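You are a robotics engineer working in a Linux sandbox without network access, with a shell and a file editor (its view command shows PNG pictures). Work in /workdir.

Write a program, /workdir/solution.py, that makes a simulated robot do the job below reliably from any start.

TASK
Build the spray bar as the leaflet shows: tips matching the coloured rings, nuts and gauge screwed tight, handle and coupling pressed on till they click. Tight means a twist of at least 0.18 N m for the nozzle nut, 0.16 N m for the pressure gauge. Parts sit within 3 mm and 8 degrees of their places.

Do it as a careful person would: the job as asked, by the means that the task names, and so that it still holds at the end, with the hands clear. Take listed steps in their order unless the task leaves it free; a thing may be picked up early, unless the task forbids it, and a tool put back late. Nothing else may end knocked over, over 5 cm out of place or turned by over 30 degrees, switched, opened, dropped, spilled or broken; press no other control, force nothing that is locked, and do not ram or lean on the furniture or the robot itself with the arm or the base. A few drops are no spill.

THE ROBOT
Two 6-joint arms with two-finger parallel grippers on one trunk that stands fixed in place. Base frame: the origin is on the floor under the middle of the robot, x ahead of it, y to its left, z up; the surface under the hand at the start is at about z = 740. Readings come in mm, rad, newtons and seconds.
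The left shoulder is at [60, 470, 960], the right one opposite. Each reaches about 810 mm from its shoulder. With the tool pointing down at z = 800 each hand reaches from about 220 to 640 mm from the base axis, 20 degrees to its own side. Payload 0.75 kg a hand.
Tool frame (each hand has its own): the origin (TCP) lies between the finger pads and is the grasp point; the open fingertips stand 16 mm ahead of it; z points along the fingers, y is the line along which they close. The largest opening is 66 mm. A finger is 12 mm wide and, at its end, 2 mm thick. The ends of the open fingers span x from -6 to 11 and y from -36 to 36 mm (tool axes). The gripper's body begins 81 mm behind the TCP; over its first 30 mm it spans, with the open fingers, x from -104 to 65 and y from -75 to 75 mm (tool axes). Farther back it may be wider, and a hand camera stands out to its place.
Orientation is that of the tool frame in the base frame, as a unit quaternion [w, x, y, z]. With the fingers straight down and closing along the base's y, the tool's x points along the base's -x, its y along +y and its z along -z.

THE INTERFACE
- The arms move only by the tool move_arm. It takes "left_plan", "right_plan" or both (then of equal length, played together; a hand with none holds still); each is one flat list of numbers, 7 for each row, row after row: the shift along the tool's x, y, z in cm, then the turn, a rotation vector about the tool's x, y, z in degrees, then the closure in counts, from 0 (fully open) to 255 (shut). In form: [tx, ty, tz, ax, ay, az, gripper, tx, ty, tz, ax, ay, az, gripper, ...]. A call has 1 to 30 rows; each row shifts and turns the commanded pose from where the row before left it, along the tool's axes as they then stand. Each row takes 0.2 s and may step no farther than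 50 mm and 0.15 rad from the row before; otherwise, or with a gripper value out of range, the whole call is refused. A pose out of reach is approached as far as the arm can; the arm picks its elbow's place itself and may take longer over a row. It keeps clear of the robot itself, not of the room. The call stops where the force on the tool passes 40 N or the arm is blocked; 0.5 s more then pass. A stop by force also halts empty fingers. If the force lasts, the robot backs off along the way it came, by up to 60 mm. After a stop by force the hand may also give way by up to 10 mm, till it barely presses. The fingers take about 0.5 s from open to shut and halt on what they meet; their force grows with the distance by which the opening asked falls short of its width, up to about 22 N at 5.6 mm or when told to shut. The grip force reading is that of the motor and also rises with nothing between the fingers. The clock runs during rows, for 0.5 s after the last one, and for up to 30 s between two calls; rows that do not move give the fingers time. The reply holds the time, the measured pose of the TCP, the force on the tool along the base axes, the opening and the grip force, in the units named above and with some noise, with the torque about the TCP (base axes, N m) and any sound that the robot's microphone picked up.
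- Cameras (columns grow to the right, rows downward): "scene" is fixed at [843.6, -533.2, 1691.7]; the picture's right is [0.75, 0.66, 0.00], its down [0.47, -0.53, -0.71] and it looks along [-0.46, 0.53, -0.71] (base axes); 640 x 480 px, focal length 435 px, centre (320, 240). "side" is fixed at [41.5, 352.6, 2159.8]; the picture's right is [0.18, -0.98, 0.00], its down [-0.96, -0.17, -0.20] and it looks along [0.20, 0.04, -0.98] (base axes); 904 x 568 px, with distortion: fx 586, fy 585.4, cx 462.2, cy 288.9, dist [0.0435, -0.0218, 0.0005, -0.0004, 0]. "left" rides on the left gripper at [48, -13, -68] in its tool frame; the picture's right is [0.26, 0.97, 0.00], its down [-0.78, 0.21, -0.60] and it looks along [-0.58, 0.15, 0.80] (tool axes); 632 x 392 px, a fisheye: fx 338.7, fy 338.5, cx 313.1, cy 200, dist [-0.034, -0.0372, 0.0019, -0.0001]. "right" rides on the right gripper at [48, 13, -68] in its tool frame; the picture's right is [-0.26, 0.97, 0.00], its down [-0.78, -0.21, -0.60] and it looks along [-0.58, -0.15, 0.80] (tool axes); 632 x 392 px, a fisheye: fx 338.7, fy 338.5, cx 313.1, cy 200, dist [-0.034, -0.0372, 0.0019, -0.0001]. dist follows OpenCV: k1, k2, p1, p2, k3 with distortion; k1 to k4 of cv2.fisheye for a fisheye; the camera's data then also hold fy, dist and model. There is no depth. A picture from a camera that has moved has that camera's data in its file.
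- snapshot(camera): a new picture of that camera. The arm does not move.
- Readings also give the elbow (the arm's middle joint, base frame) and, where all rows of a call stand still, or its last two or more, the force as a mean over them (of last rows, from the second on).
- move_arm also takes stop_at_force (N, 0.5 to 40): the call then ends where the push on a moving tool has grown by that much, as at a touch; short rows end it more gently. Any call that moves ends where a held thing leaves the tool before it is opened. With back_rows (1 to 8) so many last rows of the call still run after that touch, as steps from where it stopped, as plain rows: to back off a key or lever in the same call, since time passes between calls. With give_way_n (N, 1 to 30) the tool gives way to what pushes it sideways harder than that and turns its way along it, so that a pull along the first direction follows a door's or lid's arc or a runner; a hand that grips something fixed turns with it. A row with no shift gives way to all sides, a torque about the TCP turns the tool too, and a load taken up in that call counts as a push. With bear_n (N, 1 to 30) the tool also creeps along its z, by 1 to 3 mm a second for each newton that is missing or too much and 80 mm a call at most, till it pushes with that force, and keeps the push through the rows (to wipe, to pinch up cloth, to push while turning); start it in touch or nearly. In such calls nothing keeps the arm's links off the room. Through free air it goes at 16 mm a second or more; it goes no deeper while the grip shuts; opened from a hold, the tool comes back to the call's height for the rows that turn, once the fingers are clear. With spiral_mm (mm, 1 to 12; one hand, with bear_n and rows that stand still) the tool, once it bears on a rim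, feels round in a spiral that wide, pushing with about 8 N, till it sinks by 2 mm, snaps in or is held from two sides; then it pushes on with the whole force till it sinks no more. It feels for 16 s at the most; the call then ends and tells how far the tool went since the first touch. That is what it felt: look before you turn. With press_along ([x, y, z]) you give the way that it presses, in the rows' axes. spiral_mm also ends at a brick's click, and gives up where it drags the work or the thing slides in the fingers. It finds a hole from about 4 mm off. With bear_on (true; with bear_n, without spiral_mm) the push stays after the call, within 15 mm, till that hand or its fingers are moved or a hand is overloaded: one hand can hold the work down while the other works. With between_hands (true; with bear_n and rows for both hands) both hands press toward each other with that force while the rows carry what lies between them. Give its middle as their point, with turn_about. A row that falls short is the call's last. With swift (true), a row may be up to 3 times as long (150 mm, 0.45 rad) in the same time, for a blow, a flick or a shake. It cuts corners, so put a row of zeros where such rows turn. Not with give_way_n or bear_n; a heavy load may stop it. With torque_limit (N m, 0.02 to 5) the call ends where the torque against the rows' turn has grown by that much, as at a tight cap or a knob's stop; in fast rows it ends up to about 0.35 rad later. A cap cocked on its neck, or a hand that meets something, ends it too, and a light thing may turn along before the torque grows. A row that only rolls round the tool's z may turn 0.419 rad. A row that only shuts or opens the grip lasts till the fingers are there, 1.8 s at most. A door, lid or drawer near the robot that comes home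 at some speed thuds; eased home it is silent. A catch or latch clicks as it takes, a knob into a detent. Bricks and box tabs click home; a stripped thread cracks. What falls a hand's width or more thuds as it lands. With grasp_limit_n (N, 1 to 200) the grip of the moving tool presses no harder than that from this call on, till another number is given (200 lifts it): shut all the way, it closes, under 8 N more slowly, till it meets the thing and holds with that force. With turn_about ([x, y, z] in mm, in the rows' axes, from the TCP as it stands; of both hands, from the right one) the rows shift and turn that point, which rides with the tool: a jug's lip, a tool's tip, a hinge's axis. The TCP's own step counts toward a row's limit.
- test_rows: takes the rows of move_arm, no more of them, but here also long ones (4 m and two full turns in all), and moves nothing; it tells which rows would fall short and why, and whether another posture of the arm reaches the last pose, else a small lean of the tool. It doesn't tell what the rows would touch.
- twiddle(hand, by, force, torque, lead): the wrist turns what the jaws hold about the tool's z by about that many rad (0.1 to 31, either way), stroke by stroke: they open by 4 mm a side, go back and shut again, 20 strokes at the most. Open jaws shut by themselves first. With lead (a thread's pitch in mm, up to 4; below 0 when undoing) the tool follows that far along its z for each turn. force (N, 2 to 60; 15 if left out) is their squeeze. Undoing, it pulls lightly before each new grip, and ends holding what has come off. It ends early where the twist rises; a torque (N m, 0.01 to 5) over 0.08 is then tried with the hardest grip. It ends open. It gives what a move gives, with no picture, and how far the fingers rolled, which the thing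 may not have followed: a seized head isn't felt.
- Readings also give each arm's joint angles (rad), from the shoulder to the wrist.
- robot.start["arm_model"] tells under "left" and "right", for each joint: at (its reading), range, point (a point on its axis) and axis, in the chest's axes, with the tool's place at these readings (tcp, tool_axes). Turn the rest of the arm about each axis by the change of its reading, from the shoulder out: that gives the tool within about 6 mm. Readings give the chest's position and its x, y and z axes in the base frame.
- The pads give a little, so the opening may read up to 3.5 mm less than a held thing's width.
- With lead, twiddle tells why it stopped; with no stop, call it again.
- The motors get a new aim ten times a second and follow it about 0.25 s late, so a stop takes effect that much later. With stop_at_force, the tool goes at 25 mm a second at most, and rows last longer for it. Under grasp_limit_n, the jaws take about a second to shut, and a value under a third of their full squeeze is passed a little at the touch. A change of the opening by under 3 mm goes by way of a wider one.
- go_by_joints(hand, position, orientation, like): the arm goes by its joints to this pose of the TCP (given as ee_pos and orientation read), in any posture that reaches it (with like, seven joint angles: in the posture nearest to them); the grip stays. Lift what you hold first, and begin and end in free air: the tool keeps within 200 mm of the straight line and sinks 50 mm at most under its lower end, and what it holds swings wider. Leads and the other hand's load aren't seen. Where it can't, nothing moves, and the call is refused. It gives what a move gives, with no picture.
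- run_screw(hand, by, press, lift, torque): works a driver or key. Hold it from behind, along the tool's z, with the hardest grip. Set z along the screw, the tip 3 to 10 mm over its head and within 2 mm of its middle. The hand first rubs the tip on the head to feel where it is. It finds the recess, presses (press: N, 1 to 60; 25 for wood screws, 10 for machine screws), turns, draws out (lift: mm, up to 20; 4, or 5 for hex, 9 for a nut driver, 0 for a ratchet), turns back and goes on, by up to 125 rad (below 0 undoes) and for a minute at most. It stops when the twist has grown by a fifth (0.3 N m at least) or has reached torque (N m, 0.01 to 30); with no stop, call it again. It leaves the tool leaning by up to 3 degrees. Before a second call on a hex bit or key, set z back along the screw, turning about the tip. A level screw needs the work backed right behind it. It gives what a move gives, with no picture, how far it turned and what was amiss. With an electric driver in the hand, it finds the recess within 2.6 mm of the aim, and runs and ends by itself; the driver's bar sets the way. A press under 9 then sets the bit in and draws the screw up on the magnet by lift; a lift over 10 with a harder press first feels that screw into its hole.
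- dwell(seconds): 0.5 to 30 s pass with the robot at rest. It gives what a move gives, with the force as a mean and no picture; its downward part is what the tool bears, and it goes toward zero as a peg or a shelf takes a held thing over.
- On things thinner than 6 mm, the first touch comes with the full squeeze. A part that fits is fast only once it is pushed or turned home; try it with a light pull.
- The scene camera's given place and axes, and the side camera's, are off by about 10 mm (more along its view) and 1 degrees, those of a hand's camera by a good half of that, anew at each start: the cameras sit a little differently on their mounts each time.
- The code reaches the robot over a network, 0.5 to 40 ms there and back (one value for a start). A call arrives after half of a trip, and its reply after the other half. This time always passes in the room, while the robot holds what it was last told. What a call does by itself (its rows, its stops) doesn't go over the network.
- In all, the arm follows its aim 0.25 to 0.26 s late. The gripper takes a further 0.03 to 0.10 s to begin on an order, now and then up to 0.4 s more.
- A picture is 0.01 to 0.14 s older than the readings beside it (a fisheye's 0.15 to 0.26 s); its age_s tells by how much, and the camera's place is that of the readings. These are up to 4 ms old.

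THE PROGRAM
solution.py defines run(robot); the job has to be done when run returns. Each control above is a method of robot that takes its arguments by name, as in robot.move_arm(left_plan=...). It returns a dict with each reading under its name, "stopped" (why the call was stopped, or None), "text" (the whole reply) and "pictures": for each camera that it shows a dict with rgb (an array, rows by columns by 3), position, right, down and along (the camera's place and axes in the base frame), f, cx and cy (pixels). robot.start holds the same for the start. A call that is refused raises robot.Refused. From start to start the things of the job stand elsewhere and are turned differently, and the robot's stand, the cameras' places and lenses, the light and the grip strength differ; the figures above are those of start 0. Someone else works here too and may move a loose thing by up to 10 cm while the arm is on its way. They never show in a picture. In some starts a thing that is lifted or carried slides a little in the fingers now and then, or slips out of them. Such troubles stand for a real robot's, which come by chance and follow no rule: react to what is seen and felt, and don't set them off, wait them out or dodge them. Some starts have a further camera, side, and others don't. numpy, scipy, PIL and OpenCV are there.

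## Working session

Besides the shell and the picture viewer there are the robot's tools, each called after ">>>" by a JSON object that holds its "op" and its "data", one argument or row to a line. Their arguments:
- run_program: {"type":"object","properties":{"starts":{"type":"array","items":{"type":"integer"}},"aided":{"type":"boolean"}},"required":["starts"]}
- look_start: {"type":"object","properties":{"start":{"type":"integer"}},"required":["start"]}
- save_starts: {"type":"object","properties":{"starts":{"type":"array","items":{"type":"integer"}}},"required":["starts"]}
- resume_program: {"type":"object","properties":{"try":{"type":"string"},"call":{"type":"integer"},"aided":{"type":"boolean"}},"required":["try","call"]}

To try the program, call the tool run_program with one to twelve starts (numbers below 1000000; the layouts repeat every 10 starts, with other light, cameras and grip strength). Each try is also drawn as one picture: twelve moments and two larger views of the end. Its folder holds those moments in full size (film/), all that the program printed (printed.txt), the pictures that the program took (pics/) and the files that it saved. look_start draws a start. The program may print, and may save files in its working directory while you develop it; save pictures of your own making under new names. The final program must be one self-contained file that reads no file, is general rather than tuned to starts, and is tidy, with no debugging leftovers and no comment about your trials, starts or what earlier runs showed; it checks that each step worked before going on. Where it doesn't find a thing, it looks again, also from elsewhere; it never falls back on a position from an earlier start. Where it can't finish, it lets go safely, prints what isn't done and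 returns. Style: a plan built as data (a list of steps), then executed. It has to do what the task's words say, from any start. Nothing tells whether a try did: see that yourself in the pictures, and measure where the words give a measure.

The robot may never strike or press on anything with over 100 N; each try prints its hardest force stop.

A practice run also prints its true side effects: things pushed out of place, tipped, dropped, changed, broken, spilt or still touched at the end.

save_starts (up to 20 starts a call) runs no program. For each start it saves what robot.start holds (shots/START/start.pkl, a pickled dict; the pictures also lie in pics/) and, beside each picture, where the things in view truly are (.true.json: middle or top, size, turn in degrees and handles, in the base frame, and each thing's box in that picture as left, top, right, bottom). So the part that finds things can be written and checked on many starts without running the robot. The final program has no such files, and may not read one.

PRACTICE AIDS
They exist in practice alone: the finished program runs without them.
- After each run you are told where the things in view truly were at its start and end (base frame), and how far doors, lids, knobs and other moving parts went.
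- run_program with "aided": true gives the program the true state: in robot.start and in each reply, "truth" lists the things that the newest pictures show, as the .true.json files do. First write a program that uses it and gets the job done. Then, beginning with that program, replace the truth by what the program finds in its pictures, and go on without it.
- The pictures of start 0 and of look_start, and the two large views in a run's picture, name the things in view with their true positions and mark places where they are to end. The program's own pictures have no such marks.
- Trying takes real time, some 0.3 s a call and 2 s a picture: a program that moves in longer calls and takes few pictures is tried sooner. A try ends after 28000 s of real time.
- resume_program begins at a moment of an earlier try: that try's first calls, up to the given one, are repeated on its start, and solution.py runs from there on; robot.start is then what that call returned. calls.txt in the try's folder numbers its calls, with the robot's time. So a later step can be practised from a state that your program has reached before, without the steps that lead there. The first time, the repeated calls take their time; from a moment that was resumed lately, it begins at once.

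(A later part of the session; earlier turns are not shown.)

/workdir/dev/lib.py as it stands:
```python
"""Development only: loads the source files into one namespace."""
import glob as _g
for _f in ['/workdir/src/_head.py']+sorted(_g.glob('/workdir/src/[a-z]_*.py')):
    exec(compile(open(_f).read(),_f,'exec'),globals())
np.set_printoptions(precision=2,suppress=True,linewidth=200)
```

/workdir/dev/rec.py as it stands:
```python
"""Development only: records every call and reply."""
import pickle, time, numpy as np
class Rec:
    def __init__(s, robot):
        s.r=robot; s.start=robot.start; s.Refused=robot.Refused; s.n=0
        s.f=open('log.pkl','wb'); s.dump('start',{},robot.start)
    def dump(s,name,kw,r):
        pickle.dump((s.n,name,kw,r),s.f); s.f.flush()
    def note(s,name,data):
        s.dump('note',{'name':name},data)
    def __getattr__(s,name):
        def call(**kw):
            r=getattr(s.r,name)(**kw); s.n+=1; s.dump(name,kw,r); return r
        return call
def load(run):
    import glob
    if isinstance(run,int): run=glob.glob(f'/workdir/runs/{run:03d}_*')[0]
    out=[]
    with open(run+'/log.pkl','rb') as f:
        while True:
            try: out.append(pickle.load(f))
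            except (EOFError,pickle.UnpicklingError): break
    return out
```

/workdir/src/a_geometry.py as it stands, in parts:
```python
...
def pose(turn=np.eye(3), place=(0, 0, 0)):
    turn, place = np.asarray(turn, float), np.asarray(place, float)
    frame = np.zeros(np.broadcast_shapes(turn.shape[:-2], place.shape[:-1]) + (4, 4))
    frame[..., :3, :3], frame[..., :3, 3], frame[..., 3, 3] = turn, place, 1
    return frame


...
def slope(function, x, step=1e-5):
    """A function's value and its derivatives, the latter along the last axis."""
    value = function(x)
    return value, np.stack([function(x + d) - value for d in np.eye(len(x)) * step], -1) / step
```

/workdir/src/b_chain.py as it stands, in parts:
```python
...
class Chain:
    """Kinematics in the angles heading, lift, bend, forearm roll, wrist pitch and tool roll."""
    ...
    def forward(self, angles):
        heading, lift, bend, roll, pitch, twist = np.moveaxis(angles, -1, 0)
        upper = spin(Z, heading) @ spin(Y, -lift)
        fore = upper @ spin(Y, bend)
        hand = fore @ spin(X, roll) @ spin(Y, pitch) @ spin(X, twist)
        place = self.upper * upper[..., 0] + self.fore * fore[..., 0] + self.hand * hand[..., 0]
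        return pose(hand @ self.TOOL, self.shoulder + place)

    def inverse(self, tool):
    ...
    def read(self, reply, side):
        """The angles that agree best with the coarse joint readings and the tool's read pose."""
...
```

```bash
cd /workdir/runs/007_start0; cut -c1-230 printed.txt | head -62
```

```text
start lag [ 0.34 -8.92 13.62 -0.76 -7.4   4.34]
start lag [ -0.63 -14.5    5.6    1.39  -4.89  -4.78]
mount 0.8839991681723615 [ 50.95 -15.1  -72.12]
True 0.77 434
True 0.67 542
True 0.74 191
True 0.67 454
mount 0.8689804701604998 [ 47.11  17.88 -73.55]
True 0.73 713
True 0.66 613
True 0.72 351
True 0.66 763
CHECKPOINT c0 18
  see 21 True 0.81 270 [ 0.06 -0.22  0.07]
  part [-187.11   31.15    0.08] 0.70
    miss [ 1.05 -0.75 -0.83] [-0.07  0.17  0.06] way [ 1. -1.  1. -1. -1.  1.] slack [ 2.   15.    8.    3.92  3.6   4.58]
    miss [ 0.07 -0.92 -2.16] [-0.28  0.13 -0.02] way [ 1. -1.  1. -1. -1.  1.] slack [ 2.   15.    8.    3.92  3.6   4.58]
    miss [-0.98  0.09 -2.84] [-0.36 -0.22 -0.05] way [ 1. -1.  1. -1. -1.  1.] slack [ 2.   15.    8.    3.92  3.6   4.58]
    miss [ 0.57 -0.36 -2.85] [-0.47 -0.62  0.32] way [ 1. -1.  1. -1. -1.  1.] slack [ 2.   15.    8.    3.92  3.6   4.58]
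   at grip [ 0.85  0.55 -0.49]
gripped n 27 t 47.4 tool [-184.25   34.85   40.88] w 18.1 gf 21.8 F [0.9, 3.5, 7.3] T [-0.39, 0.15, 0.04] lag [ 1.51 -4.85 -2.76  0.71  3.85 -2.63] None []
lifted n 28 t 49.3 tool [-183.3    33.8    83.66] w 18.1 gf 21.7 F [-0.6, -0.3, -7.3] T [0.27, -0.12, 0.0] lag [  1.46 -32.32  14.7   -3.17  -3.66  -2.09] None []
  see 29 True 0.80 241 [-0.37 -0.06 -0.35]
  held [ 3.72 -0.42 39.79] change [-1.    0.33 -0.99] [ 1.08 -2.34 -0.  ] 0.47 45
  see 33 True 0.71 543 [-0.21 -0.39  0.89]
  held [ 4.9  -1.17 40.1 ] change [ 1.18 -0.74  0.31] [1.16 2.89 0.09] 0.55 45
    miss [-1.17  1.37 -0.94] [-0.11  0.4   0.  ] way [-1.  1.  1.  1. -1. -1.] slack [ 1.73 18.46  9.53  1.28  2.87  3.75]
    miss [-0.95  0.   -0.29] [-0.19  0.11 -0.17] way [-1.  1.  1. -1. -1.  1.] slack [ 1.73 18.46  9.53  2.39  2.87  3.45]
    miss [ 0.53 -1.04 -0.41] [-0.43 -0.29  0.39] way [-1.  1.  1. -1. -1. -1.] slack [ 1.73 18.46  9.53  2.39  2.87  2.06]
    miss [ 0.49  1.27 -0.52] [ 0.28 -0.33 -0.09] way [-1.  1.  1.  1. -1.  1.] slack [ 1.73 18.46  9.53  1.28  2.87  2.2 ]
    miss [-1.77 -2.08 -2.89] [-0.28 -0.03 -0.32] way [-1.  1.  1. -1. -1.  1.] slack [ 1.73 18.46  9.53  1.28  2.87  2.2 ]
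    miss [-0.95 -0.55 -2.1 ] [ 0.11 -0.36 -0.19] way [-1.  1.  1.  1. -1. -1.] slack [ 1.73 18.46  9.53  1.45  2.87  2.96]
  down 4: [2.76 1.64 0.61] n 41 t 64.0 tool [  6.   -66.49 118.85] w 18.1 gf 21.8 F [-9.8, -6.4, 4.0] T [-0.18, 0.16, 0.02] lag [ 3.18  0.05 13.25 -1.8  -1.91 -5.36] None []
  down 12: [5.31 3.35 0.1 ] n 42 t 65.7 tool [  8.2  -65.38 118.4 ] w 17.8 gf 21.8 F [0.3, 0.9, 14.9] T [-0.32, 0.2, 0.01] lag [-0.21 12.31 -9.6   2.75  4.19 -3.22] None []
  down 21: [ 8.94  5.82 -2.72] n 43 t 67.6 tool [ 11.21 -63.42 115.62] w 18.1 gf 21.6 F [0.8, -1.0, 17.5] T [0.06, -0.02, -0.01] lag [ -4.14  22.09 -13.13   5.73  -2.29  -1.18] None []
  down 25: [ 7.01  5.28 -7.48] n 44 t 69.7 tool [  9.56 -63.69 110.84] w 17.8 gf 22.2 F [-6.1, -4.3, 17.6] T [0.12, -0.13, -0.01] lag [ -2.61  20.3  -14.08   5.41   0.59  -1.7 ] None []
left n 46 t 73.4 tool [  8.35 -65.66 149.13] w 32.8 gf 0.0 F [1.0, 0.2, -7.0] T [0.17, -0.25, -0.01] lag [ -1.96  16.61 108.81  11.7  -99.34 -13.39] None []
  see 47 True 0.71 408 [-0.02 -0.02 -0.39]
CHECKPOINT c1 47
  see 50 False 0.00 0 [0.21 0.18 0.06]
  part [  92.71 -132.91    0.12] 0.52
    miss [0.92 2.68 0.5 ] [-0.04  0.38  0.73] way [-1. -1.  1.  1. -1. -1.] slack [ 0.8   6.   14.4   1.28  2.87  1.81]
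    miss [-0.76  0.53 -3.64] [-0.47  0.49  0.02] way [-1. -1.  1. -1. -1.  1.] slack [ 0.8   6.   14.4   2.36  2.87  2.04]
    miss [ 0.44 -1.25 -6.28] [-0.79 -0.03 -0.1 ] way [-1.  1.  1. -1. -1.  1.] slack [ 0.8   6.   14.4   2.36  2.87  2.04]
    miss [-2.19 -0.56 -5.67] [-0.36  0.21 -0.08] way [-1.  1.  1.  1. -1. -1.] slack [ 0.8   6.   14.4   1.6   2.87  2.34]
    miss [-0.85 -0.79 -0.54] [-0.29 -0.42  0.02] way [-1.  1.  1. -1. -1. -1.] slack [ 0.8   6.   14.4   1.28  2.87  2.34]
    miss [0.92 1.01 0.35] [ 0.15 -0.83  0.02] way [-1.  1.  1.  1. -1. -1.] slack [ 0.8   6.   14.4   1.28  2.87  2.34]
   at grip [ 8.73  6.1  16.25]
gripped n 59 t 87.8 tool [ 104.55 -124.88   42.86] w 0.0 gf 17.0 F [-13.5, -6.1, 1.6] T [0.02, -0.2, 0.0] lag [ -0.72  31.74  83.41  14.94 -86.14  -3.24] None []
lifted n 60 t 89.7 tool [ 100.85 -127.71   82.63] w 0.0 gf 17.6 F [1.1, 1.2, -6.6] T [0.08, -0.3, 0.0] lag [  -2.05   18.79  124.63   14.94 -107.43   -4.73] None []
  see 61 False 0.00 0 [0. 0. 0.]
  held [14.56 -2.12 43.41] change [-1.53 -1.13  1.32] [ 2.53 -4.71 -0.16] 0.15 54
  see 65 True 0.71 674 [ 0.   -0.28  0.37]
  held [15.   -1.4  43.68] change [0.44 0.72 0.28] [ 0.41 -0.06  0.01] 0.08 54
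    miss [ 0.78  0.73 -0.32] [ 0.02  0.11 -0.05] way [-1. -1.  1.  1. -1. -1.] slack [ 0.8   8.84 10.67  1.28  6.48  1.21]
    miss [-0.13 -0.25 -1.82] [-0.15  0.43  0.37] way [-1. -1.  1.  1. -1. -1.] slack [ 0.8   8.84 10.67  1.28  6.48  1.21]
    miss [-0.21 -0.22 -1.86] [-0.19  0.46  0.13] way [-1. -1.  1.  1. -1.  1.] slack [ 0.8   8.84 10.67  1.28  6.48  2.41]
    miss [-0.25 -0.18 -1.95] [-0.21  0.47 -0.11] way [-1. -1.  1.  1. -1.  1.] slack [ 0.8   8.84 10.67  1.28  6.48  2.41]
    miss [-0.13 -0.16 -2.18] [-0.2   0.44 -0.12] way [-1. -1.  1.  1. -1.  1.] slack [ 0.8   8.84 10.67  1.28  6.48  2.41]
    miss [-0.25  0.01 -2.48] [-0.23  0.47 -0.38] way [-1. -1.  1.  1. -1.  1.] slack [ 0.8   8.84 10.67  1.28  6.48  2.41]
  down 2: [ 1.38 -1.11 -2.87] n 73 t 104.1 tool [ 16.18 -62.19 126.99] w 0.0 gf 17.9 F [13.7, 10.9, 0.6] T [-0.22, 0.17, 0.09] lag [ -3.42  25.52  97.05   6.09 -91.38  -6.66] None []
  down 5: [ 1.93 -0.68 -3.4 ] n 74 t 105.2 tool [ 16.57 -61.87 126.54] w 0.0 gf 17.5 F [10.1, 7.2, 1.3] T [-0.24, 0.24, 0.04] lag [ -3.39  29.67  95.85   3.51 -90.44  -2.41] None []
```

```bash
cd /workdir/dev; cat > lagshow.py <<'E'
from tools import *
run,h,n0,n1=sys.argv[1],sys.argv[2],int(sys.argv[3]),int(sys.argv[4])
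L=load('/workdir/runs/'+run); st=L[0][3]; ch=Chain(st,h); a=ch.read(st,h); cmd=pose(DOWN,ch.forward(a)[:3,3]+8*Z); np.set_printoptions(precision=1,floatmode='fixed',formatter={'float':'{:6.1f}'.format})
for n,name,kw,r in L[1:]:
    if name!='move_arm' or h+'_plan' not in kw: continue
    c0=ch.inverse(cmd); rows=np.reshape(kw[h+'_plan'],(-1,7))
    for row in rows: cmd=cmd@pose(rot(np.radians(row[3:6])),row[:3]*10)
    q=ch.read(r,h); c=ch.inverse(cmd)
    if n0<=n<=n1: print(n,len(rows),'dc',(c-c0)*1000,'dq',(q-a)*1000,'lag',(q-c)*1000,'mm',gap(ch.forward(q),cmd)[:3],'b%.2f'%q[2])
    a=q
E
python3 lagshow.py 007_start0 right 19 58; grep -n "" ../runs/007_start0/calls.txt | sed -n '44,47p' | cut -c1-400
```

```text
19 11 dc [ 495.5 -196.6 -135.4  176.9 -127.2 1580.7] dq [ 492.2 -166.9 -137.1  171.5 -112.5 1577.4] lag [  -0.2   -5.1    8.1   -4.5    5.4   -3.7] mm [  -1.0   -3.9   -4.9] b1.26
20 7 dc [  -4.7  -95.1   81.9    5.1 -157.8   -9.2] dq [  -3.2  -92.6   72.4    9.9 -162.3  -12.0] lag [   1.3   -2.6   -1.3    0.2    0.8   -6.5] mm [  -0.6    0.3   -0.9] b1.33
22 4 dc [   7.7  -41.7    3.4  -11.4  -44.9   14.0] dq [   0.1  -44.5    1.4   -2.6  -43.1    2.5] lag [  -6.3   -5.4   -3.4    9.0    2.5  -18.0] mm [   1.3   -0.8   -1.8] b1.33
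23 3 dc [   2.7   -0.0   -0.0    0.0   -0.8    3.7] dq [   2.7   -2.5    0.6   -2.8   -0.3    5.7] lag [  -6.2   -7.9   -2.7    6.2    3.0  -16.0] mm [   1.4   -1.7   -3.1] b1.33
24 3 dc [   1.1   -0.0   -0.0   -0.0   -3.7    0.6] dq [   5.7   -1.5   -0.1   -7.2   -2.9   10.3] lag [  -1.6   -9.4   -2.8   -1.0    3.8   -6.3] mm [   0.3   -1.5   -3.8] b1.33
25 3 dc [  -0.0    0.0    0.0  -14.8   -1.7    1.0] dq [  -0.1   -0.0    0.0   -8.6   -1.5   -1.7] lag [  -1.6   -9.4   -2.8    5.2    4.0   -9.0] mm [  -0.6   -1.1   -3.8] b1.33
26 4 dc [  -8.7  -24.1    7.3   24.1  -29.3  -17.5] dq [  -5.5  -23.4    2.3   15.9  -28.4  -10.0] lag [   1.6   -8.7   -7.8   -2.9    4.9   -1.6] mm [  -0.0    0.5   -2.3] b1.34
27 1 dc [   0.0    0.0    0.0    0.0    0.0    0.0] dq [  -0.2    0.0    1.0    4.9   -3.8   -5.8] lag [   1.4   -8.7   -6.8    2.0    1.2   -7.4] mm [  -0.5    1.2   -2.5] b1.34
28 7 dc [  -0.5  105.5  -40.9   -4.0  110.9    3.2] dq [  -0.7   78.7  -22.0   -7.8  102.5    3.8] lag [   1.3  -35.5   12.1   -1.8   -7.2   -6.9] mm [  -3.5   -5.9  -20.5] b1.31
30 4 dc [  -0.5  109.2  -99.6   -0.2  209.7   -0.1] dq [  -0.9  110.1  -92.4   -0.9  204.5    5.0] lag [   0.8  -34.6   19.2   -2.5  -12.4   -1.7] mm [  -1.9   -3.9  -22.3] b1.22
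31 7 dc [-435.3 -208.3 -318.1   24.8  171.8 -265.6] dq [-431.8 -183.7 -328.6   27.1  182.8 -264.4] lag [   4.3  -10.0    8.7   -0.1   -1.3   -0.6] mm [  -3.2    0.4   -7.8] b0.89
32 6 dc [  -2.3  -26.7   71.4   -9.0  -90.8    6.3] dq [  -5.2  -29.6   50.6   -7.3  -87.4   -0.9] lag [   1.4  -13.0  -12.1    1.6    2.2   -7.7] mm [   0.9    2.0   -3.3] b0.94
34 5 dc [  -3.9   52.0   93.8   25.7 -112.7  -22.4] dq [  -1.7   17.3   86.0   26.1 -104.5  -14.5] lag [   3.6  -47.7  -19.9    1.9   10.3    0.2] mm [  -1.6    1.7  -19.1] b1.03
35 3 dc [   0.0    1.5   -0.0  -10.5    0.1   10.1] dq [  -0.5    6.0    8.4   -4.2   -5.7    3.6] lag [   3.1  -43.2  -11.4    8.2    4.6   -6.3] mm [  -2.8    1.8  -19.2] b1.04
36 3 dc [  -0.0    0.0    0.0   -2.5   -8.9   -9.4] dq [   0.3    0.4    0.8   -8.0   -3.4   -7.2] lag [   3.4  -42.8  -10.6    2.7   10.1   -4.0] mm [  -3.4    0.3  -19.4] b1.04
37 3 dc [   0.0    1.4   -0.0    9.8   -0.0    8.5] dq [  -0.8    2.0    4.2   10.2  -10.3    3.9] lag [   2.6  -42.3   -6.4    3.1   -0.2   -8.6] mm [  -2.4    0.6  -20.3] b1.04
38 3 dc [  -0.0    3.7   18.3   -5.7    0.0    0.0] dq [  -0.4    2.3   12.3   -4.9   -0.2    5.3] lag [   2.2  -43.7  -12.4    3.8   -0.5   -3.3] mm [  -1.1    1.5  -19.0] b1.06
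39 3 dc [   0.0    5.6   -0.1    5.2  -18.3   -4.5] dq [   0.5    2.7    2.1    2.2   -8.0   -2.9] lag [   2.7  -46.5  -10.2    0.8    9.8   -1.8] mm [  -3.2   -0.5  -21.4] b1.06
40 3 dc [   0.0    4.0   -0.1   -0.0   -2.1   -9.0] dq [  -0.6    3.7    0.3    2.6   -1.7  -10.3] lag [   2.0  -46.8   -9.8    3.4   10.3   -3.1] mm [  -3.4   -0.4  -21.7] b1.06
41 4 dc [  -2.3  -50.9  -26.5    0.1    8.4   10.8] dq [  -0.2  -10.2  -11.0   -2.7   -4.6    4.7] lag [   4.2   -6.2    5.7    0.6   -2.7   -9.1] mm [  -2.8    0.8   -4.9] b1.05
42 6 dc [   0.0  -10.3   28.8    2.8  -25.7   -6.8] dq [  -3.3    1.9    5.7    7.3  -19.5   -4.7] lag [   0.8    6.0  -17.4    5.1    3.5   -7.0] mm [   3.3    4.2    8.3] b1.05
43 7 dc [   3.5  -12.2    9.9   -2.5  -22.0    4.9] dq [  -0.4   -2.5    6.1    0.5  -28.4    6.9] lag [  -3.1   15.7  -21.1    8.1   -2.8   -5.0] mm [   7.0    5.1   14.6] b1.06
44 8 dc [   0.0   -5.6    4.1    0.2   -3.9   -6.4] dq [   1.6   -7.4    3.0   -0.1   -1.0   -6.9] lag [  -1.6   13.9  -22.1    7.8    0.1   -5.5] mm [   6.3    5.5   13.9] b1.06
45 1 dc [   0.0    0.0    0.0    0.0    0.0    0.0] dq [   0.1    0.8    0.1    0.0    0.5    0.1] lag [  -1.5   14.7  -22.0    7.8    0.6   -5.5] mm [   6.2    5.5   14.2] b1.06
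46 7 dc [  -5.3  101.7  -79.4    2.2   86.7    8.0] dq [  -5.1   98.0   45.3    8.8  -14.8   -3.7] lag [  -1.2   10.9  102.6   14.4 -100.9  -17.2] mm [  -6.8   -3.1  -24.0] b1.11
48 5 dc [-169.8 -276.5 -441.4  -56.2  298.4  -76.5] dq [-175.0 -229.4 -411.5  -49.7  287.3  -67.4] lag [  -6.4   58.0  132.5   20.9 -112.1   -8.1] mm [  -3.4   -1.1   -7.0] b0.70
49 8 dc [   7.8 -119.3   94.4   -6.6 -171.3   12.3] dq [   9.3 -142.7   38.2   -8.6 -151.2   12.5] lag [  -4.9   34.6   76.4   18.8  -92.0   -8.0] mm [   1.6    1.9   -2.6] b0.73
51 4 dc [  -4.7  -10.7   33.5    4.7  -54.4  -20.1] dq [  -0.4  -24.8    3.6    4.4  -32.5  -20.8] lag [  -0.5   20.4   46.4   18.5  -70.1   -8.7] mm [   2.0    4.7   -1.7] b0.74
52 3 dc [  -0.0   -0.0    6.1  -12.2    0.1   18.9] dq [   0.1   -0.4   13.9   -6.0   -9.2   14.5] lag [  -0.4   20.0   54.3   24.6  -79.3  -13.2] mm [   0.9    5.6   -4.3] b0.75
53 3 dc [   0.0   25.7   15.7   -4.0  -21.7    1.0] dq [  -0.3   -0.2    9.0   -9.7  -14.6    5.1] lag [  -0.8   -5.9   47.5   18.9  -72.3   -9.1] mm [  -2.0    2.6  -16.9] b0.76
54 3 dc [   0.0   15.6    8.7   11.2    0.2   -8.6] dq [  -0.0    9.6   16.8    9.0   -6.9   -3.5] lag [  -0.8  -11.9   55.6   16.8  -79.5   -4.0] mm [  -3.5    1.3  -22.6] b0.78
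55 3 dc [   0.0   10.7   -0.2   -5.7    0.2   -1.0] dq [  -0.0   13.3    8.0   -4.1   -5.1   -0.3] lag [  -0.9   -9.4   63.9   18.3  -84.7   -3.3] mm [  -4.3    1.2  -23.5] b0.79
56 3 dc [   0.0    0.0    0.0    4.2  -17.0   -0.7] dq [   0.1    0.3   -2.6    3.8   -6.9   -1.1] lag [  -0.8   -9.1   61.2   17.9  -74.6   -3.7] mm [  -5.3    0.6  -22.6] b0.78
57 3 dc [  -0.0    1.9   10.3   -4.8    0.1    0.0] dq [  -0.1    4.8   12.4   -5.1  -10.1   -0.0] lag [  -0.9   -6.2   63.4   17.6  -84.8   -3.8] mm [  -3.7    1.4  -21.5] b0.80
58 5 dc [  -2.6  -46.8  -50.4   12.2   -1.5   -3.9] dq [  -0.3  -13.3  -35.7   11.0   -6.1   -5.3] lag [   1.5   27.3   78.1   16.3  -89.4   -5.2] mm [  -2.0    3.4   -6.5] b0.76
44:44 69.7 s move_arm
45:45 71.5 s move_arm
46:46 73.4 s move_arm
47:47 73.4 s snapshot
```

```bash
cd /workdir/dev; python3 - <<'E'
from tools import *
L=load('/workdir/runs/007_start0'); h='right'; st=L[0][3]; ch=Chain(st,h); a=ch.read(st,h); cmd=pose(DOWN,ch.forward(a)[:3,3]+8*Z)
for n,name,kw,r in L[1:]:
    if name!='move_arm' or h+'_plan' not in kw: continue
    rows=np.reshape(kw[h+'_plan'],(-1,7))
    for row in rows: cmd=cmd@pose(rot(np.radians(row[3:6])),row[:3]*10)
    g=gap(ch.forward(ch.read(r,h)),cmd)
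    if n in(19,20,26,28,30,31,32,34,41,42,43,44,45,46,48,49,51,58,60,62,63,64,66,75,77): print(n,r['time'],g[:3],g[3:]*1000,r[h+'_force'])
    if n in(45,46): print(rows, r['text'].split('\n')[-8:])
E
```

```text
19 38.5 [-1.   -3.9  -4.86] [-18.56   4.71   5.1 ] [-4.5, -10.0, 0.7]
20 40.4 [-0.61  0.27 -0.91] [-1.84  0.96  7.72] [1.1, 3.5, 4.9]
26 46.5 [-0.05  0.54 -2.26] [-6.32  0.54  4.87] [1.5, 1.8, 4.2]
28 49.3 [ -3.46  -5.94 -20.45] [-36.76  17.06   8.99] [-0.6, -0.3, -7.3]
30 50.7 [ -1.94  -3.89 -22.27] [-37.9   17.11   3.28] [0.3, 1.2, -6.8]
31 52.6 [-3.22  0.37 -7.84] [-10.69  13.75   4.88] [-13.7, -10.1, -2.8]
32 54.3 [ 0.87  1.98 -3.27] [-0.56  3.26  8.79] [2.3, 1.4, 3.9]
34 55.9 [ -1.62   1.65 -19.14] [-21.42  31.63   3.26] [15.0, 12.5, -1.7]
41 64.0 [-2.76  0.8  -4.9 ] [-5.35  7.07 12.97] [-9.8, -6.4, 4.0]
42 65.7 [3.25 4.16 8.28] [ 15.62 -13.41   6.21] [0.3, 0.9, 14.9]
43 67.6 [ 7.01  5.07 14.62] [ 29.71 -27.47  -1.08] [0.8, -1.0, 17.5]
44 69.7 [ 6.27  5.48 13.86] [ 27.28 -24.68   1.15] [-6.1, -4.3, 17.6]
45 71.5 [ 6.19  5.49 14.23] [ 27.4  -24.77   1.19] [3.9, 2.3, 1.0]
[[  0.   -0.    0.   -0.   -0.   -0.  127.5]] ['right_width: 32.8', 'right_gripper_force: 0.1', 'right_joint angles: [0.646, 0.661, 0.0, 1.258, 0.045, 1.138, 0.019]', 'right_elbow: [245.0, -331.0, 1159.9]', "right hand out of reach, approached as far as the arm can: row 1 (row 1: the arm can't take that pose from this posture; short by 0.0 mm and 0.052 rad)", "right joints allow a turn about the tool's z of: [2.967, -2.967]", 'chest position: [0.0, 0.2, 960.0]', 'chest axes: [[1.0, 0.0, 0.0], [0.0, 1.0, 0.0], [0.0, 0.0, 1.0]]']
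46 73.4 [ -6.85  -3.07 -23.95] [14.09 -1.81  7.79] [1.0, 0.2, -7.0]
[[ -1.73   0.    -4.08  -0.41  -5.42   0.41 127.5 ]
 [ -0.11   0.04  -1.22   0.     0.01   0.01 127.5 ]
 [ -0.11   0.04  -1.22   0.     0.01   0.01 127.5 ]
 [ -0.06   0.03  -0.73   0.     0.     0.01 127.5 ]
 [ -0.03   0.01  -0.31   0.     0.     0.   127.5 ]
 [ -0.     0.     0.     0.     0.     0.   127.5 ]
 [ -0.     0.     0.     0.     0.     0.   127.5 ]] ['right_torque: [0.17, -0.25, -0.01]', 'right_width: 32.8', 'right_gripper_force: 0.0', 'right_joint angles: [0.641, 0.564, 0.0, 1.304, 0.054, 1.124, 0.016]', 'right_elbow: [229.0, -344.1, 1182.0]', "right joints allow a turn about the tool's z of: [2.967, -2.967]", 'chest position: [0.0, 0.2, 960.0]', 'chest axes: [[1.0, 0.0, 0.0], [0.0, 1.0, 0.0], [0.0, 0.0, 1.0]]']
48 75.2 [-3.39 -1.12 -6.98] [ 35.36 -24.21   0.87] [-17.5, -10.1, -2.3]
49 77.3 [ 1.6   1.88 -2.56] [ 39.5 -36.   -0.7] [-0.9, -1.5, 3.1]
51 78.6 [ 2.03  4.69 -1.74] [ 35.93 -30.97   3.2 ] [3.0, 2.4, 4.7]
58 86.9 [-2.04  3.41 -6.51] [ 31.4  -27.24   2.59] [-18.1, -9.5, 2.1]
60 89.7 [ -7.32  -0.07 -27.15] [16.61  4.63  4.53] [1.1, 1.2, -6.6]
62 91.3 [ -6.6   -3.04 -26.04] [18.61  3.77  6.2 ] [0.8, 0.4, -5.4]
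63 92.8 [ -1.3   -3.08 -18.83] [ 18.56 -18.15  -1.32] [16.6, 12.5, -0.8]
64 94.7 [-3.04  0.37 -4.29] [ 34.57 -33.94   0.74] [3.0, 2.6, 4.1]
66 96.3 [-2.81  0.59 -4.53] [ 34.27 -32.62  -0.86] [-1.3, 0.7, 3.2]
75 106.5 [ 0.17 -0.22 -2.46] [ 32.85 -36.94  -1.51] [2.1, 1.5, 4.2]
77 109.8 [ -6.27  -2.68 -24.35] [14.03 -2.92  4.14] [1.1, 0.3, -6.9]
```

```bash
cd /workdir/dev; python3 lagshow.py 005_start0 right 0 60 | cut -c1-190; grep -l "out of reach" ../runs/*/printed.txt; python3 - <<'E'
from tools import *
for run in('004_start0','005_start0','006_start0','007_start0'):
    for n,name,kw,r in load('/workdir/runs/'+run):
        if name=='move_arm' and 'reach' in r['text']: print(run,n,[l for l in r['text'].split('\n') if 'reach' in l])
E
```

```text
1 4 dc [-254.0 -333.5 -263.4    1.9  -84.1 -250.4] dq [-253.7 -332.0 -273.0    1.1  -70.8 -244.0] lag [  -0.3  -13.0   -4.0    0.6    8.4    1.6] mm [  -1.0   -0.8   -5.6] b0.97
2 1 dc [   0.0    0.0    0.0    0.0    0.0    0.0] dq [  -0.2   -2.3   -4.1    0.8   -0.1   -0.2] lag [  -0.5  -15.3   -8.1    1.5    8.3    1.4] mm [  -0.3   -0.2   -5.5] b0.96
3 1 dc [   0.0    0.0    0.0    0.0    0.0    0.0] dq [   0.2    0.2   -0.1   -0.6   -0.6    0.2] lag [  -0.2  -15.2   -8.2    0.9    7.7    1.6] mm [  -0.2   -0.1   -5.4] b0.96
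4 1 dc [   0.0    0.0    0.0    0.0    0.0    0.0] dq [   0.1    0.1   -0.2    0.0    0.0    0.1] lag [  -0.1  -15.1   -8.4    0.9    7.7    1.7] mm [  -0.2    0.0   -5.3] b0.96
5 1 dc [   0.0    0.0    0.0    0.0    0.0    0.0] dq [  -0.0   -0.9   -1.4   -0.2    0.8    0.0] lag [  -0.1  -15.9   -9.9    0.7    8.5    1.7] mm [  -0.0    0.1   -5.4] b0.96
6 11 dc [   0.0    0.0    0.0    0.0    0.0    0.0] dq [  -0.2   -0.5   -1.2    0.8   -0.5   -0.2] lag [  -0.3  -16.4  -11.1    1.6    8.1    1.5] mm [   0.2    0.4   -5.2] b0.96
9 1 dc [   5.0   -5.0    5.1    5.0    5.0    5.0] dq [   1.2   -3.5   -1.6    6.1    4.0   -0.0] lag [  -4.1  -15.0  -17.8    2.7    7.1   -3.6] mm [   2.9    0.2   -2.5] b0.96
10 1 dc [   5.0   -5.0    5.1    5.0    5.0    5.0] dq [   9.4   -1.5   13.5    0.5   -1.2    9.1] lag [   0.3  -11.5   -9.3   -1.8    0.9    0.5] mm [   1.4    0.8   -3.2] b0.97
11 1 dc [   5.0   -5.0    5.1    5.0    5.0    5.0] dq [   3.3   -3.7    5.6    6.6    2.6   -0.1] lag [  -1.5  -10.2   -8.7   -0.2   -1.5   -4.7] mm [   2.1    0.6   -2.7] b0.98
12 1 dc [   5.0   -5.0    5.1    5.0    5.0    5.0] dq [   3.4   -4.6    4.3    6.8    2.8    2.3] lag [  -3.1   -9.9   -9.5    1.7   -3.6   -7.4] mm [   2.9    0.7   -2.4] b0.98
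13 1 dc [   5.0   -5.0    5.1    5.0    5.0    5.0] dq [   7.4   -4.7   10.4    6.0    3.6    7.5] lag [  -0.7   -9.6   -4.2    2.7   -4.9   -4.9] mm [   1.0    1.0   -3.7] b0.99
14 1 dc [   5.0   -5.0    5.1    5.0    5.0    5.0] dq [   5.6   -8.1    1.5   -0.0   11.7    7.4] lag [  -0.2  -12.8   -7.8   -2.3    1.8   -2.6] mm [   1.0    0.1   -4.3] b0.99
15 1 dc [   5.0   -5.0    5.1    5.0    5.0    5.0] dq [   2.9   -2.8    4.1    5.9    1.4   -0.3] lag [  -2.3  -10.7   -8.7   -1.3   -1.8   -7.9] mm [   2.4    0.2   -3.0] b1.00
16 1 dc [  -5.0    5.0   -5.1   -5.0   -5.0   -5.0] dq [   0.0   -1.8    0.7    1.0   -0.3    1.0] lag [   2.7  -17.4   -3.0    4.7    2.9   -1.9] mm [  -2.3    1.1   -7.8] b1.00
17 1 dc [  -5.0    5.0   -5.1   -5.0   -5.0   -5.0] dq [  -3.8   -0.1   -1.7   -6.5   -4.6   -2.2] lag [   4.0  -22.4    0.4    3.2    3.2    1.0] mm [  -3.6    0.5  -11.3] b0.99
18 1 dc [  -5.0    5.0   -5.1   -5.0   -5.0   -5.0] dq [  -5.4    0.7   -2.8   -6.3   -2.8   -3.5] lag [   3.7  -26.7    2.6    1.8    5.4    2.5] mm [  -4.4   -0.6  -14.1] b0.99
19 1 dc [  -5.0    5.0   -5.1   -5.0   -5.0   -5.0] dq [  -5.2    0.3   -2.6   -5.3   -5.7   -4.0] lag [   3.5  -31.4    5.1    1.5    4.7    3.6] mm [  -4.9   -1.2  -17.3] b0.99
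20 1 dc [  -5.0    5.0   -5.1   -5.0   -5.0   -5.0] dq [  -5.5    0.4   -5.4   -3.7   -9.8   -6.8] lag [   3.1  -36.0    4.7    2.7   -0.1    1.8] mm [  -4.2   -0.7  -19.7] b0.98
21 1 dc [  -5.0    5.0   -5.1   -5.0   -5.0   -5.0] dq [  -3.6    0.5  -12.1   -4.6    1.2   -3.8] lag [   4.5  -40.4   -2.3    3.0    6.0    3.0] mm [  -4.3    0.3  -20.0] b0.97
22 1 dc [  -5.0    5.0   -5.1   -5.0   -5.0   -5.0] dq [  -5.9    2.0    0.1   -3.4   -3.4   -3.9] lag [   3.7  -43.3    2.9    4.6    7.6    4.2] mm [  -5.6   -0.8  -23.1] b0.97
23 1 dc [  -5.0    5.0   -5.1   -5.0   -5.0   -5.0] dq [  -5.8    4.6   -1.3   -4.1   -7.7  -14.5] lag [   2.8  -43.7    6.7    5.5    4.9   -5.3] mm [  -5.8   -1.2  -24.6] b0.97
24 1 dc [  -5.0    5.0   -5.1   -5.0   -5.0   -5.0] dq [  -5.7    5.1   -5.2   -2.8   -5.4   -4.6] lag [   2.2  -43.5    6.5    7.6    4.5   -4.8] mm [  -5.6   -0.9  -24.6] b0.97
25 1 dc [  -5.0    4.9   -5.1   -5.0   -5.0   -5.0] dq [  -5.7    4.8   -8.5   -2.6   -4.4   -5.1] lag [   1.5  -43.6    3.1   10.0    5.1   -4.8] mm [  -4.8   -0.2  -23.8] b0.96
26 1 dc [  -5.0    4.9   -5.1   -5.0   -5.0   -5.0] dq [  -1.3    9.7   -2.2  -12.5  -11.2   -0.3] lag [   5.2  -38.9    6.0    2.4   -1.1   -0.1] mm [  -4.4    0.8  -22.3] b0.95
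27 1 dc [  -5.0    4.9   -5.1   -5.0   -5.0   -5.0] dq [  -6.4    1.2   -3.5   -1.0   -0.3   -6.6] lag [   3.8  -42.6    7.5    6.3    3.6   -1.6] mm [  -5.5    0.0  -24.9] b0.95
28 1 dc [  -5.0    4.9   -5.1   -4.9   -5.0   -5.0] dq [  -5.4    4.2   -3.1   -8.3   -5.4   -3.3] lag [   3.5  -43.4    9.5    3.0    3.2    0.1] mm [  -5.2   -0.8  -26.0] b0.95
29 1 dc [  10.1   -9.9   10.1    9.9    9.9   10.1] dq [   2.7    0.4   -2.0    9.4    5.5    1.9] lag [  -3.9  -33.1   -2.6    2.4   -1.3   -8.1] mm [   0.5   -1.6  -16.6] b0.95
30 1 dc [  10.1   -9.9   10.1    9.9    9.9   10.1] dq [  13.0    0.3   -0.8    6.6   11.9   10.1] lag [  -1.0  -22.9  -13.6   -0.8    0.7   -8.0] mm [   2.2    0.8   -7.9] b0.95
31 1 dc [  10.1   -9.9   10.1    9.9    9.9   10.1] dq [   9.8   -0.7   14.2    9.6    7.6   16.6] lag [  -1.2  -13.7   -9.5   -1.2   -1.6   -1.5] mm [   2.2    0.6   -4.3] b0.96
32 1 dc [  12.5  -43.0  -93.3   -0.2   50.3   12.6] dq [  10.1  -40.5  -78.4    0.6   50.6   10.4] lag [  -3.7  -11.2    5.4   -0.4   -1.4   -3.7] mm [  -0.0   -2.6   -7.5] b0.88
33 1 dc [ -12.5   43.0   93.3    0.2  -50.3  -12.6] dq [  -6.5    7.3   70.2    0.5  -38.5   -5.9] lag [   2.4  -46.8  -17.7   -0.1   10.4    2.9] mm [  -0.9    0.8  -19.1] b0.95
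34 1 dc [   0.0    0.0    0.0    0.0    0.0    0.0] dq [  -0.4    3.5    6.1    0.1   -3.2   -3.1] lag [   2.0  -43.3  -11.7    0.1    7.2   -0.2] mm [  -1.4    0.2  -19.0] b0.96
35 1 dc [   0.0    0.0    0.0    0.0    0.0    0.0] dq [  -0.0    0.7    0.7   -0.0   -0.0   -0.0] lag [   1.9  -42.7  -11.0    0.1    7.2   -0.2] mm [  -1.5    0.1  -18.9] b0.96
36 1 dc [  44.6   31.3   32.0   -0.6   -0.8   44.8] dq [  43.9   28.2   26.2    0.6   -0.2   38.3] lag [   1.2  -45.8  -16.8    1.3    7.7   -6.6] mm [  -0.2    1.0  -18.5] b0.98
37 1 dc [ -44.6  -31.3  -32.0    0.6    0.8  -44.8] dq [ -47.3   -1.2  -18.2   -0.7   -1.0  -37.9] lag [  -1.4  -15.6   -2.9   -0.0    6.0    0.2] mm [  -0.6   -1.3   -7.2] b0.97
38 1 dc [   0.0    0.0    0.0    0.0    0.0    0.0] dq [  -0.2   -0.7   -1.2    0.4   -0.8   -1.0] lag [  -1.6  -16.3   -4.2    0.4    5.2   -0.8] mm [  -0.2   -1.1   -7.2] b0.96
39 1 dc [   0.0    0.0    0.0    0.0    0.0    0.0] dq [  -0.1   -0.5   -1.2    0.4    0.6   -0.1] lag [  -1.7  -16.7   -5.3    0.8    5.8   -0.9] mm [  -0.1   -1.0   -7.1] b0.96
40 1 dc [  23.0    8.2   -4.3   -0.3   12.4   23.1] dq [  22.7   -0.9   -1.4   -0.7    5.7   16.2] lag [  -2.0  -25.9   -2.5    0.4   -1.0   -7.8] mm [   0.2   -1.0  -12.7] b0.96
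41 1 dc [ -23.0   -8.2    4.3    0.3  -12.4  -23.1] dq [ -20.3   -0.0    0.3    1.1   -4.6  -16.3] lag [   0.7  -17.7   -6.4    1.2    6.9   -1.0] mm [  -0.9    0.1   -7.3] b0.96
42 1 dc [   0.0    0.0    0.0    0.0    0.0    0.0] dq [  -0.5   -0.1    0.1    0.1   -0.1   -1.1] lag [   0.2  -17.8   -6.2    1.3    6.8   -2.2] mm [  -0.8   -0.1   -7.4] b0.96
43 1 dc [   0.0    0.0    0.0    0.0    0.0    0.0] dq [   0.0   -0.2    0.0   -0.0   -0.1   -0.0] lag [   0.2  -18.0   -6.2    1.3    6.7   -2.2] mm [  -0.7   -0.1   -7.5] b0.96
44 1 dc [  -4.6   -8.1  -42.2    0.1   34.1   -4.5] dq [  -2.3    1.2  -24.0   -0.6   21.7   -3.7] lag [   2.4   -8.6   12.0    0.7   -5.7   -1.3] mm [  -2.7   -0.3   -8.0] b0.94
45 1 dc [   4.6    8.1   42.2   -0.1  -34.1    4.5] dq [  -0.1   -2.2   10.5   -0.5  -17.3    0.0] lag [  -2.2  -18.9  -19.7    0.3   11.1   -5.8] mm [   2.2    0.3   -4.0] b0.95
46 1 dc [   0.0    0.0    0.0    0.0    0.0    0.0] dq [  -0.0   -0.3    1.4   -0.0   -1.1   -0.0] lag [  -2.3  -19.2  -18.3    0.2   10.0   -5.9] mm [   2.1    0.2   -4.6] b0.95
47 1 dc [   0.0    0.0    0.0    0.0    0.0    0.0] dq [  -0.1   -0.4    0.0    0.6    0.4   -0.1] lag [  -2.4  -19.6  -18.3    0.9   10.4   -6.0] mm [   2.0    0.2   -4.8] b0.95
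007_start0 45 ["right hand out of reach, approached as far as the arm can: row 1 (row 1: the arm can't take that pose from this posture; short by 0.0 mm and 0.052 rad)"]
```

```bash
cd /workdir/dev; cat > an10.py <<'E'
from tools import *
np.set_printoptions(formatter={'float':'{:6.2f}'.format})
L=load('/workdir/runs/005_start0'); h='right'; st=L[0][3]; ch=Chain(st,h); a=ch.read(st,h); cmd=pose(DOWN,ch.forward(a)[:3,3]+8*Z)
E=[];W=[];Js=[];N=[]
for n,name,kw,r in L[1:]:
    if name!='move_arm': continue
    for row in np.reshape(kw[h+'_plan'],(-1,7)): cmd=cmd@pose(rot(np.radians(row[3:6])),row[:3]*10)
    q=ch.read(r,h); T=ch.forward(q); J=slope(lambda x:gap(ch.forward(x),T),q)[1]; J[:3]/=1000
    E.append((q-ch.inverse(cmd))*1000); W.append(np.r_[r.get(h+'_mean force',r[h+'_force']),r[h+'_torque']]); Js.append(J); N.append(n)
E=np.array(E);W=np.array(W);Js=np.array(Js)
A=np.c_[E,np.ones(len(E))]
for name,tau in (('force only',np.einsum('nij,ni->nj',Js[:,:3],W[:,:3])),('torque only',np.einsum('nij,ni->nj',Js[:,3:],W[:,3:]))):
    print(name)
    for j in range(6):
        x=np.linalg.lstsq(A,tau[:,j],rcond=None)[0]; print(j,x[:6]*1000,'c %.2f sd %.3f res %.3f'%(x[6],tau[:,j].std(),(A@x-tau[:,j]).std()))
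for n,e,w in list(zip(N,E,W))[5:30]: print(n,e,w)
E
python3 an10.py
```

```text
force only
0 [ 23.20  -1.19  -1.01   8.64  -1.07  -5.57] c -0.13 sd 0.212 res 0.201
1 [355.96  31.51 -167.88 -151.72 -54.08 -182.19] c -0.51 sd 1.601 res 0.748
2 [-688.00 120.01 285.99 291.35 186.52 332.96] c 4.57 sd 2.868 res 1.376
3 [  5.72  -1.04  -0.38   2.58  -0.95  -2.29] c -0.06 sd 0.081 res 0.077
4 [-426.59 117.98 166.80 173.71 134.16 197.30] c 3.69 sd 2.027 res 0.832
5 [  0.00   0.00   0.00   0.00   0.00   0.00] c 0.00 sd 0.000 res 0.000
torque only
0 [  1.20   0.11  -1.31  -3.94  -1.26  -2.67] c -0.00 sd 0.030 res 0.023
1 [-71.78   2.51  -7.48  31.30 -39.20  33.70] c 0.18 sd 0.244 res 0.144
2 [ 71.78  -2.51   7.48 -31.30  39.20 -33.70] c -0.18 sd 0.244 res 0.144
3 [  7.45   0.66   2.49  13.02   2.51   5.68] c -0.01 sd 0.071 res 0.035
4 [ 71.74  -2.52   7.48 -31.27  39.17 -33.69] c -0.18 sd 0.244 res 0.144
5 [ -1.40  -0.19   1.43   3.27   1.52   2.40] c 0.00 sd 0.030 res 0.023
6 [ -0.31 -16.42 -11.10   1.57   8.08   1.51] [ -9.81  -7.72  -0.69   0.06  -0.03  -0.02]
9 [ -4.12 -14.95 -17.75   2.67   7.10  -3.56] [ -3.30  -3.30   2.30   0.14  -0.29   0.02]
10 [  0.27 -11.49  -9.28  -1.82   0.91   0.52] [ -2.80  -2.00   2.70   0.08  -0.15   0.00]
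11 [ -1.51 -10.24  -8.74  -0.15  -1.47  -4.67] [  2.60   1.30   3.20  -0.15   0.05   0.06]
12 [ -3.10  -9.89  -9.50   1.69  -3.61  -7.38] [  0.90   0.80   2.50   0.12  -0.32   0.00]
13 [ -0.70  -9.63  -4.19   2.70  -4.95  -4.89] [ -2.10  -2.50   2.10   0.22  -0.21   0.01]
14 [ -0.15 -12.83  -7.76  -2.28   1.81  -2.58] [ -4.90  -5.50   1.30   0.18  -0.23  -0.01]
15 [ -2.32 -10.68  -8.75  -1.30  -1.76  -7.95] [  2.90   1.90   3.40  -0.14  -0.02   0.03]
16 [  2.74 -17.39  -3.00   4.70   2.89  -1.91] [ -9.10  -7.10   0.00   0.12  -0.11   0.00]
17 [  4.02 -22.41   0.39   3.20   3.23   0.95] [ -0.60  -0.10  -0.30  -0.15   0.29  -0.03]
18 [  3.69 -26.70   2.62   1.82   5.45   2.51] [ -2.50  -3.30  -1.90  -0.14   0.32  -0.06]
19 [  3.50 -31.36   5.08   1.46   4.71   3.57] [ -1.90  -1.10  -2.40  -0.14   0.31   0.01]
20 [  3.06 -35.95   4.70   2.71  -0.13   1.83] [  3.40   3.40  -3.30  -0.16   0.30   0.02]
21 [  4.49 -40.36  -2.31   3.03   6.03   3.04] [  1.00   0.50  -4.50   0.05   0.11  -0.04]
22 [  3.65 -43.28   2.86   4.57   7.63   4.20] [  1.40   0.60  -5.60  -0.11   0.26  -0.02]
23 [  2.84 -43.68   6.66   5.45   4.94  -5.27] [  1.70   0.70  -5.80  -0.10   0.27  -0.02]
24 [  2.16 -43.53   6.51   7.58   4.53  -4.83] [  1.50   2.10  -5.20  -0.16   0.32  -0.03]
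25 [  1.51 -43.63   3.10   9.95   5.11  -4.85] [  0.00   0.20  -5.00   0.06   0.06  -0.05]
26 [  5.23 -38.88   5.96   2.37  -1.08  -0.08] [ 10.60   7.60  -3.20  -0.15   0.31  -0.04]
27 [  3.82 -42.59   7.51   6.33   3.56  -1.60] [  2.40   1.50  -5.70  -0.06   0.20  -0.08]
28 [  3.49 -43.38   9.50   2.99   3.18   0.14] [  2.00   1.30  -4.30  -0.12   0.35  -0.04]
29 [ -3.89 -33.10  -2.65   2.44  -1.27  -8.07] [  0.80  -0.60  -3.40   0.12  -0.26  -0.04]
30 [ -0.96 -22.91 -13.55  -0.81   0.70  -8.02] [  4.20   2.90   1.50   0.07  -0.21  -0.01]
31 [ -1.24 -13.68  -9.51  -1.17  -1.63  -1.54] [  0.10  -0.40   2.00   0.10  -0.32   0.05]
32 [ -3.68 -11.16   5.40  -0.39  -1.38  -3.74] [-13.40 -10.40  -1.70   0.12  -0.27   0.02]
```

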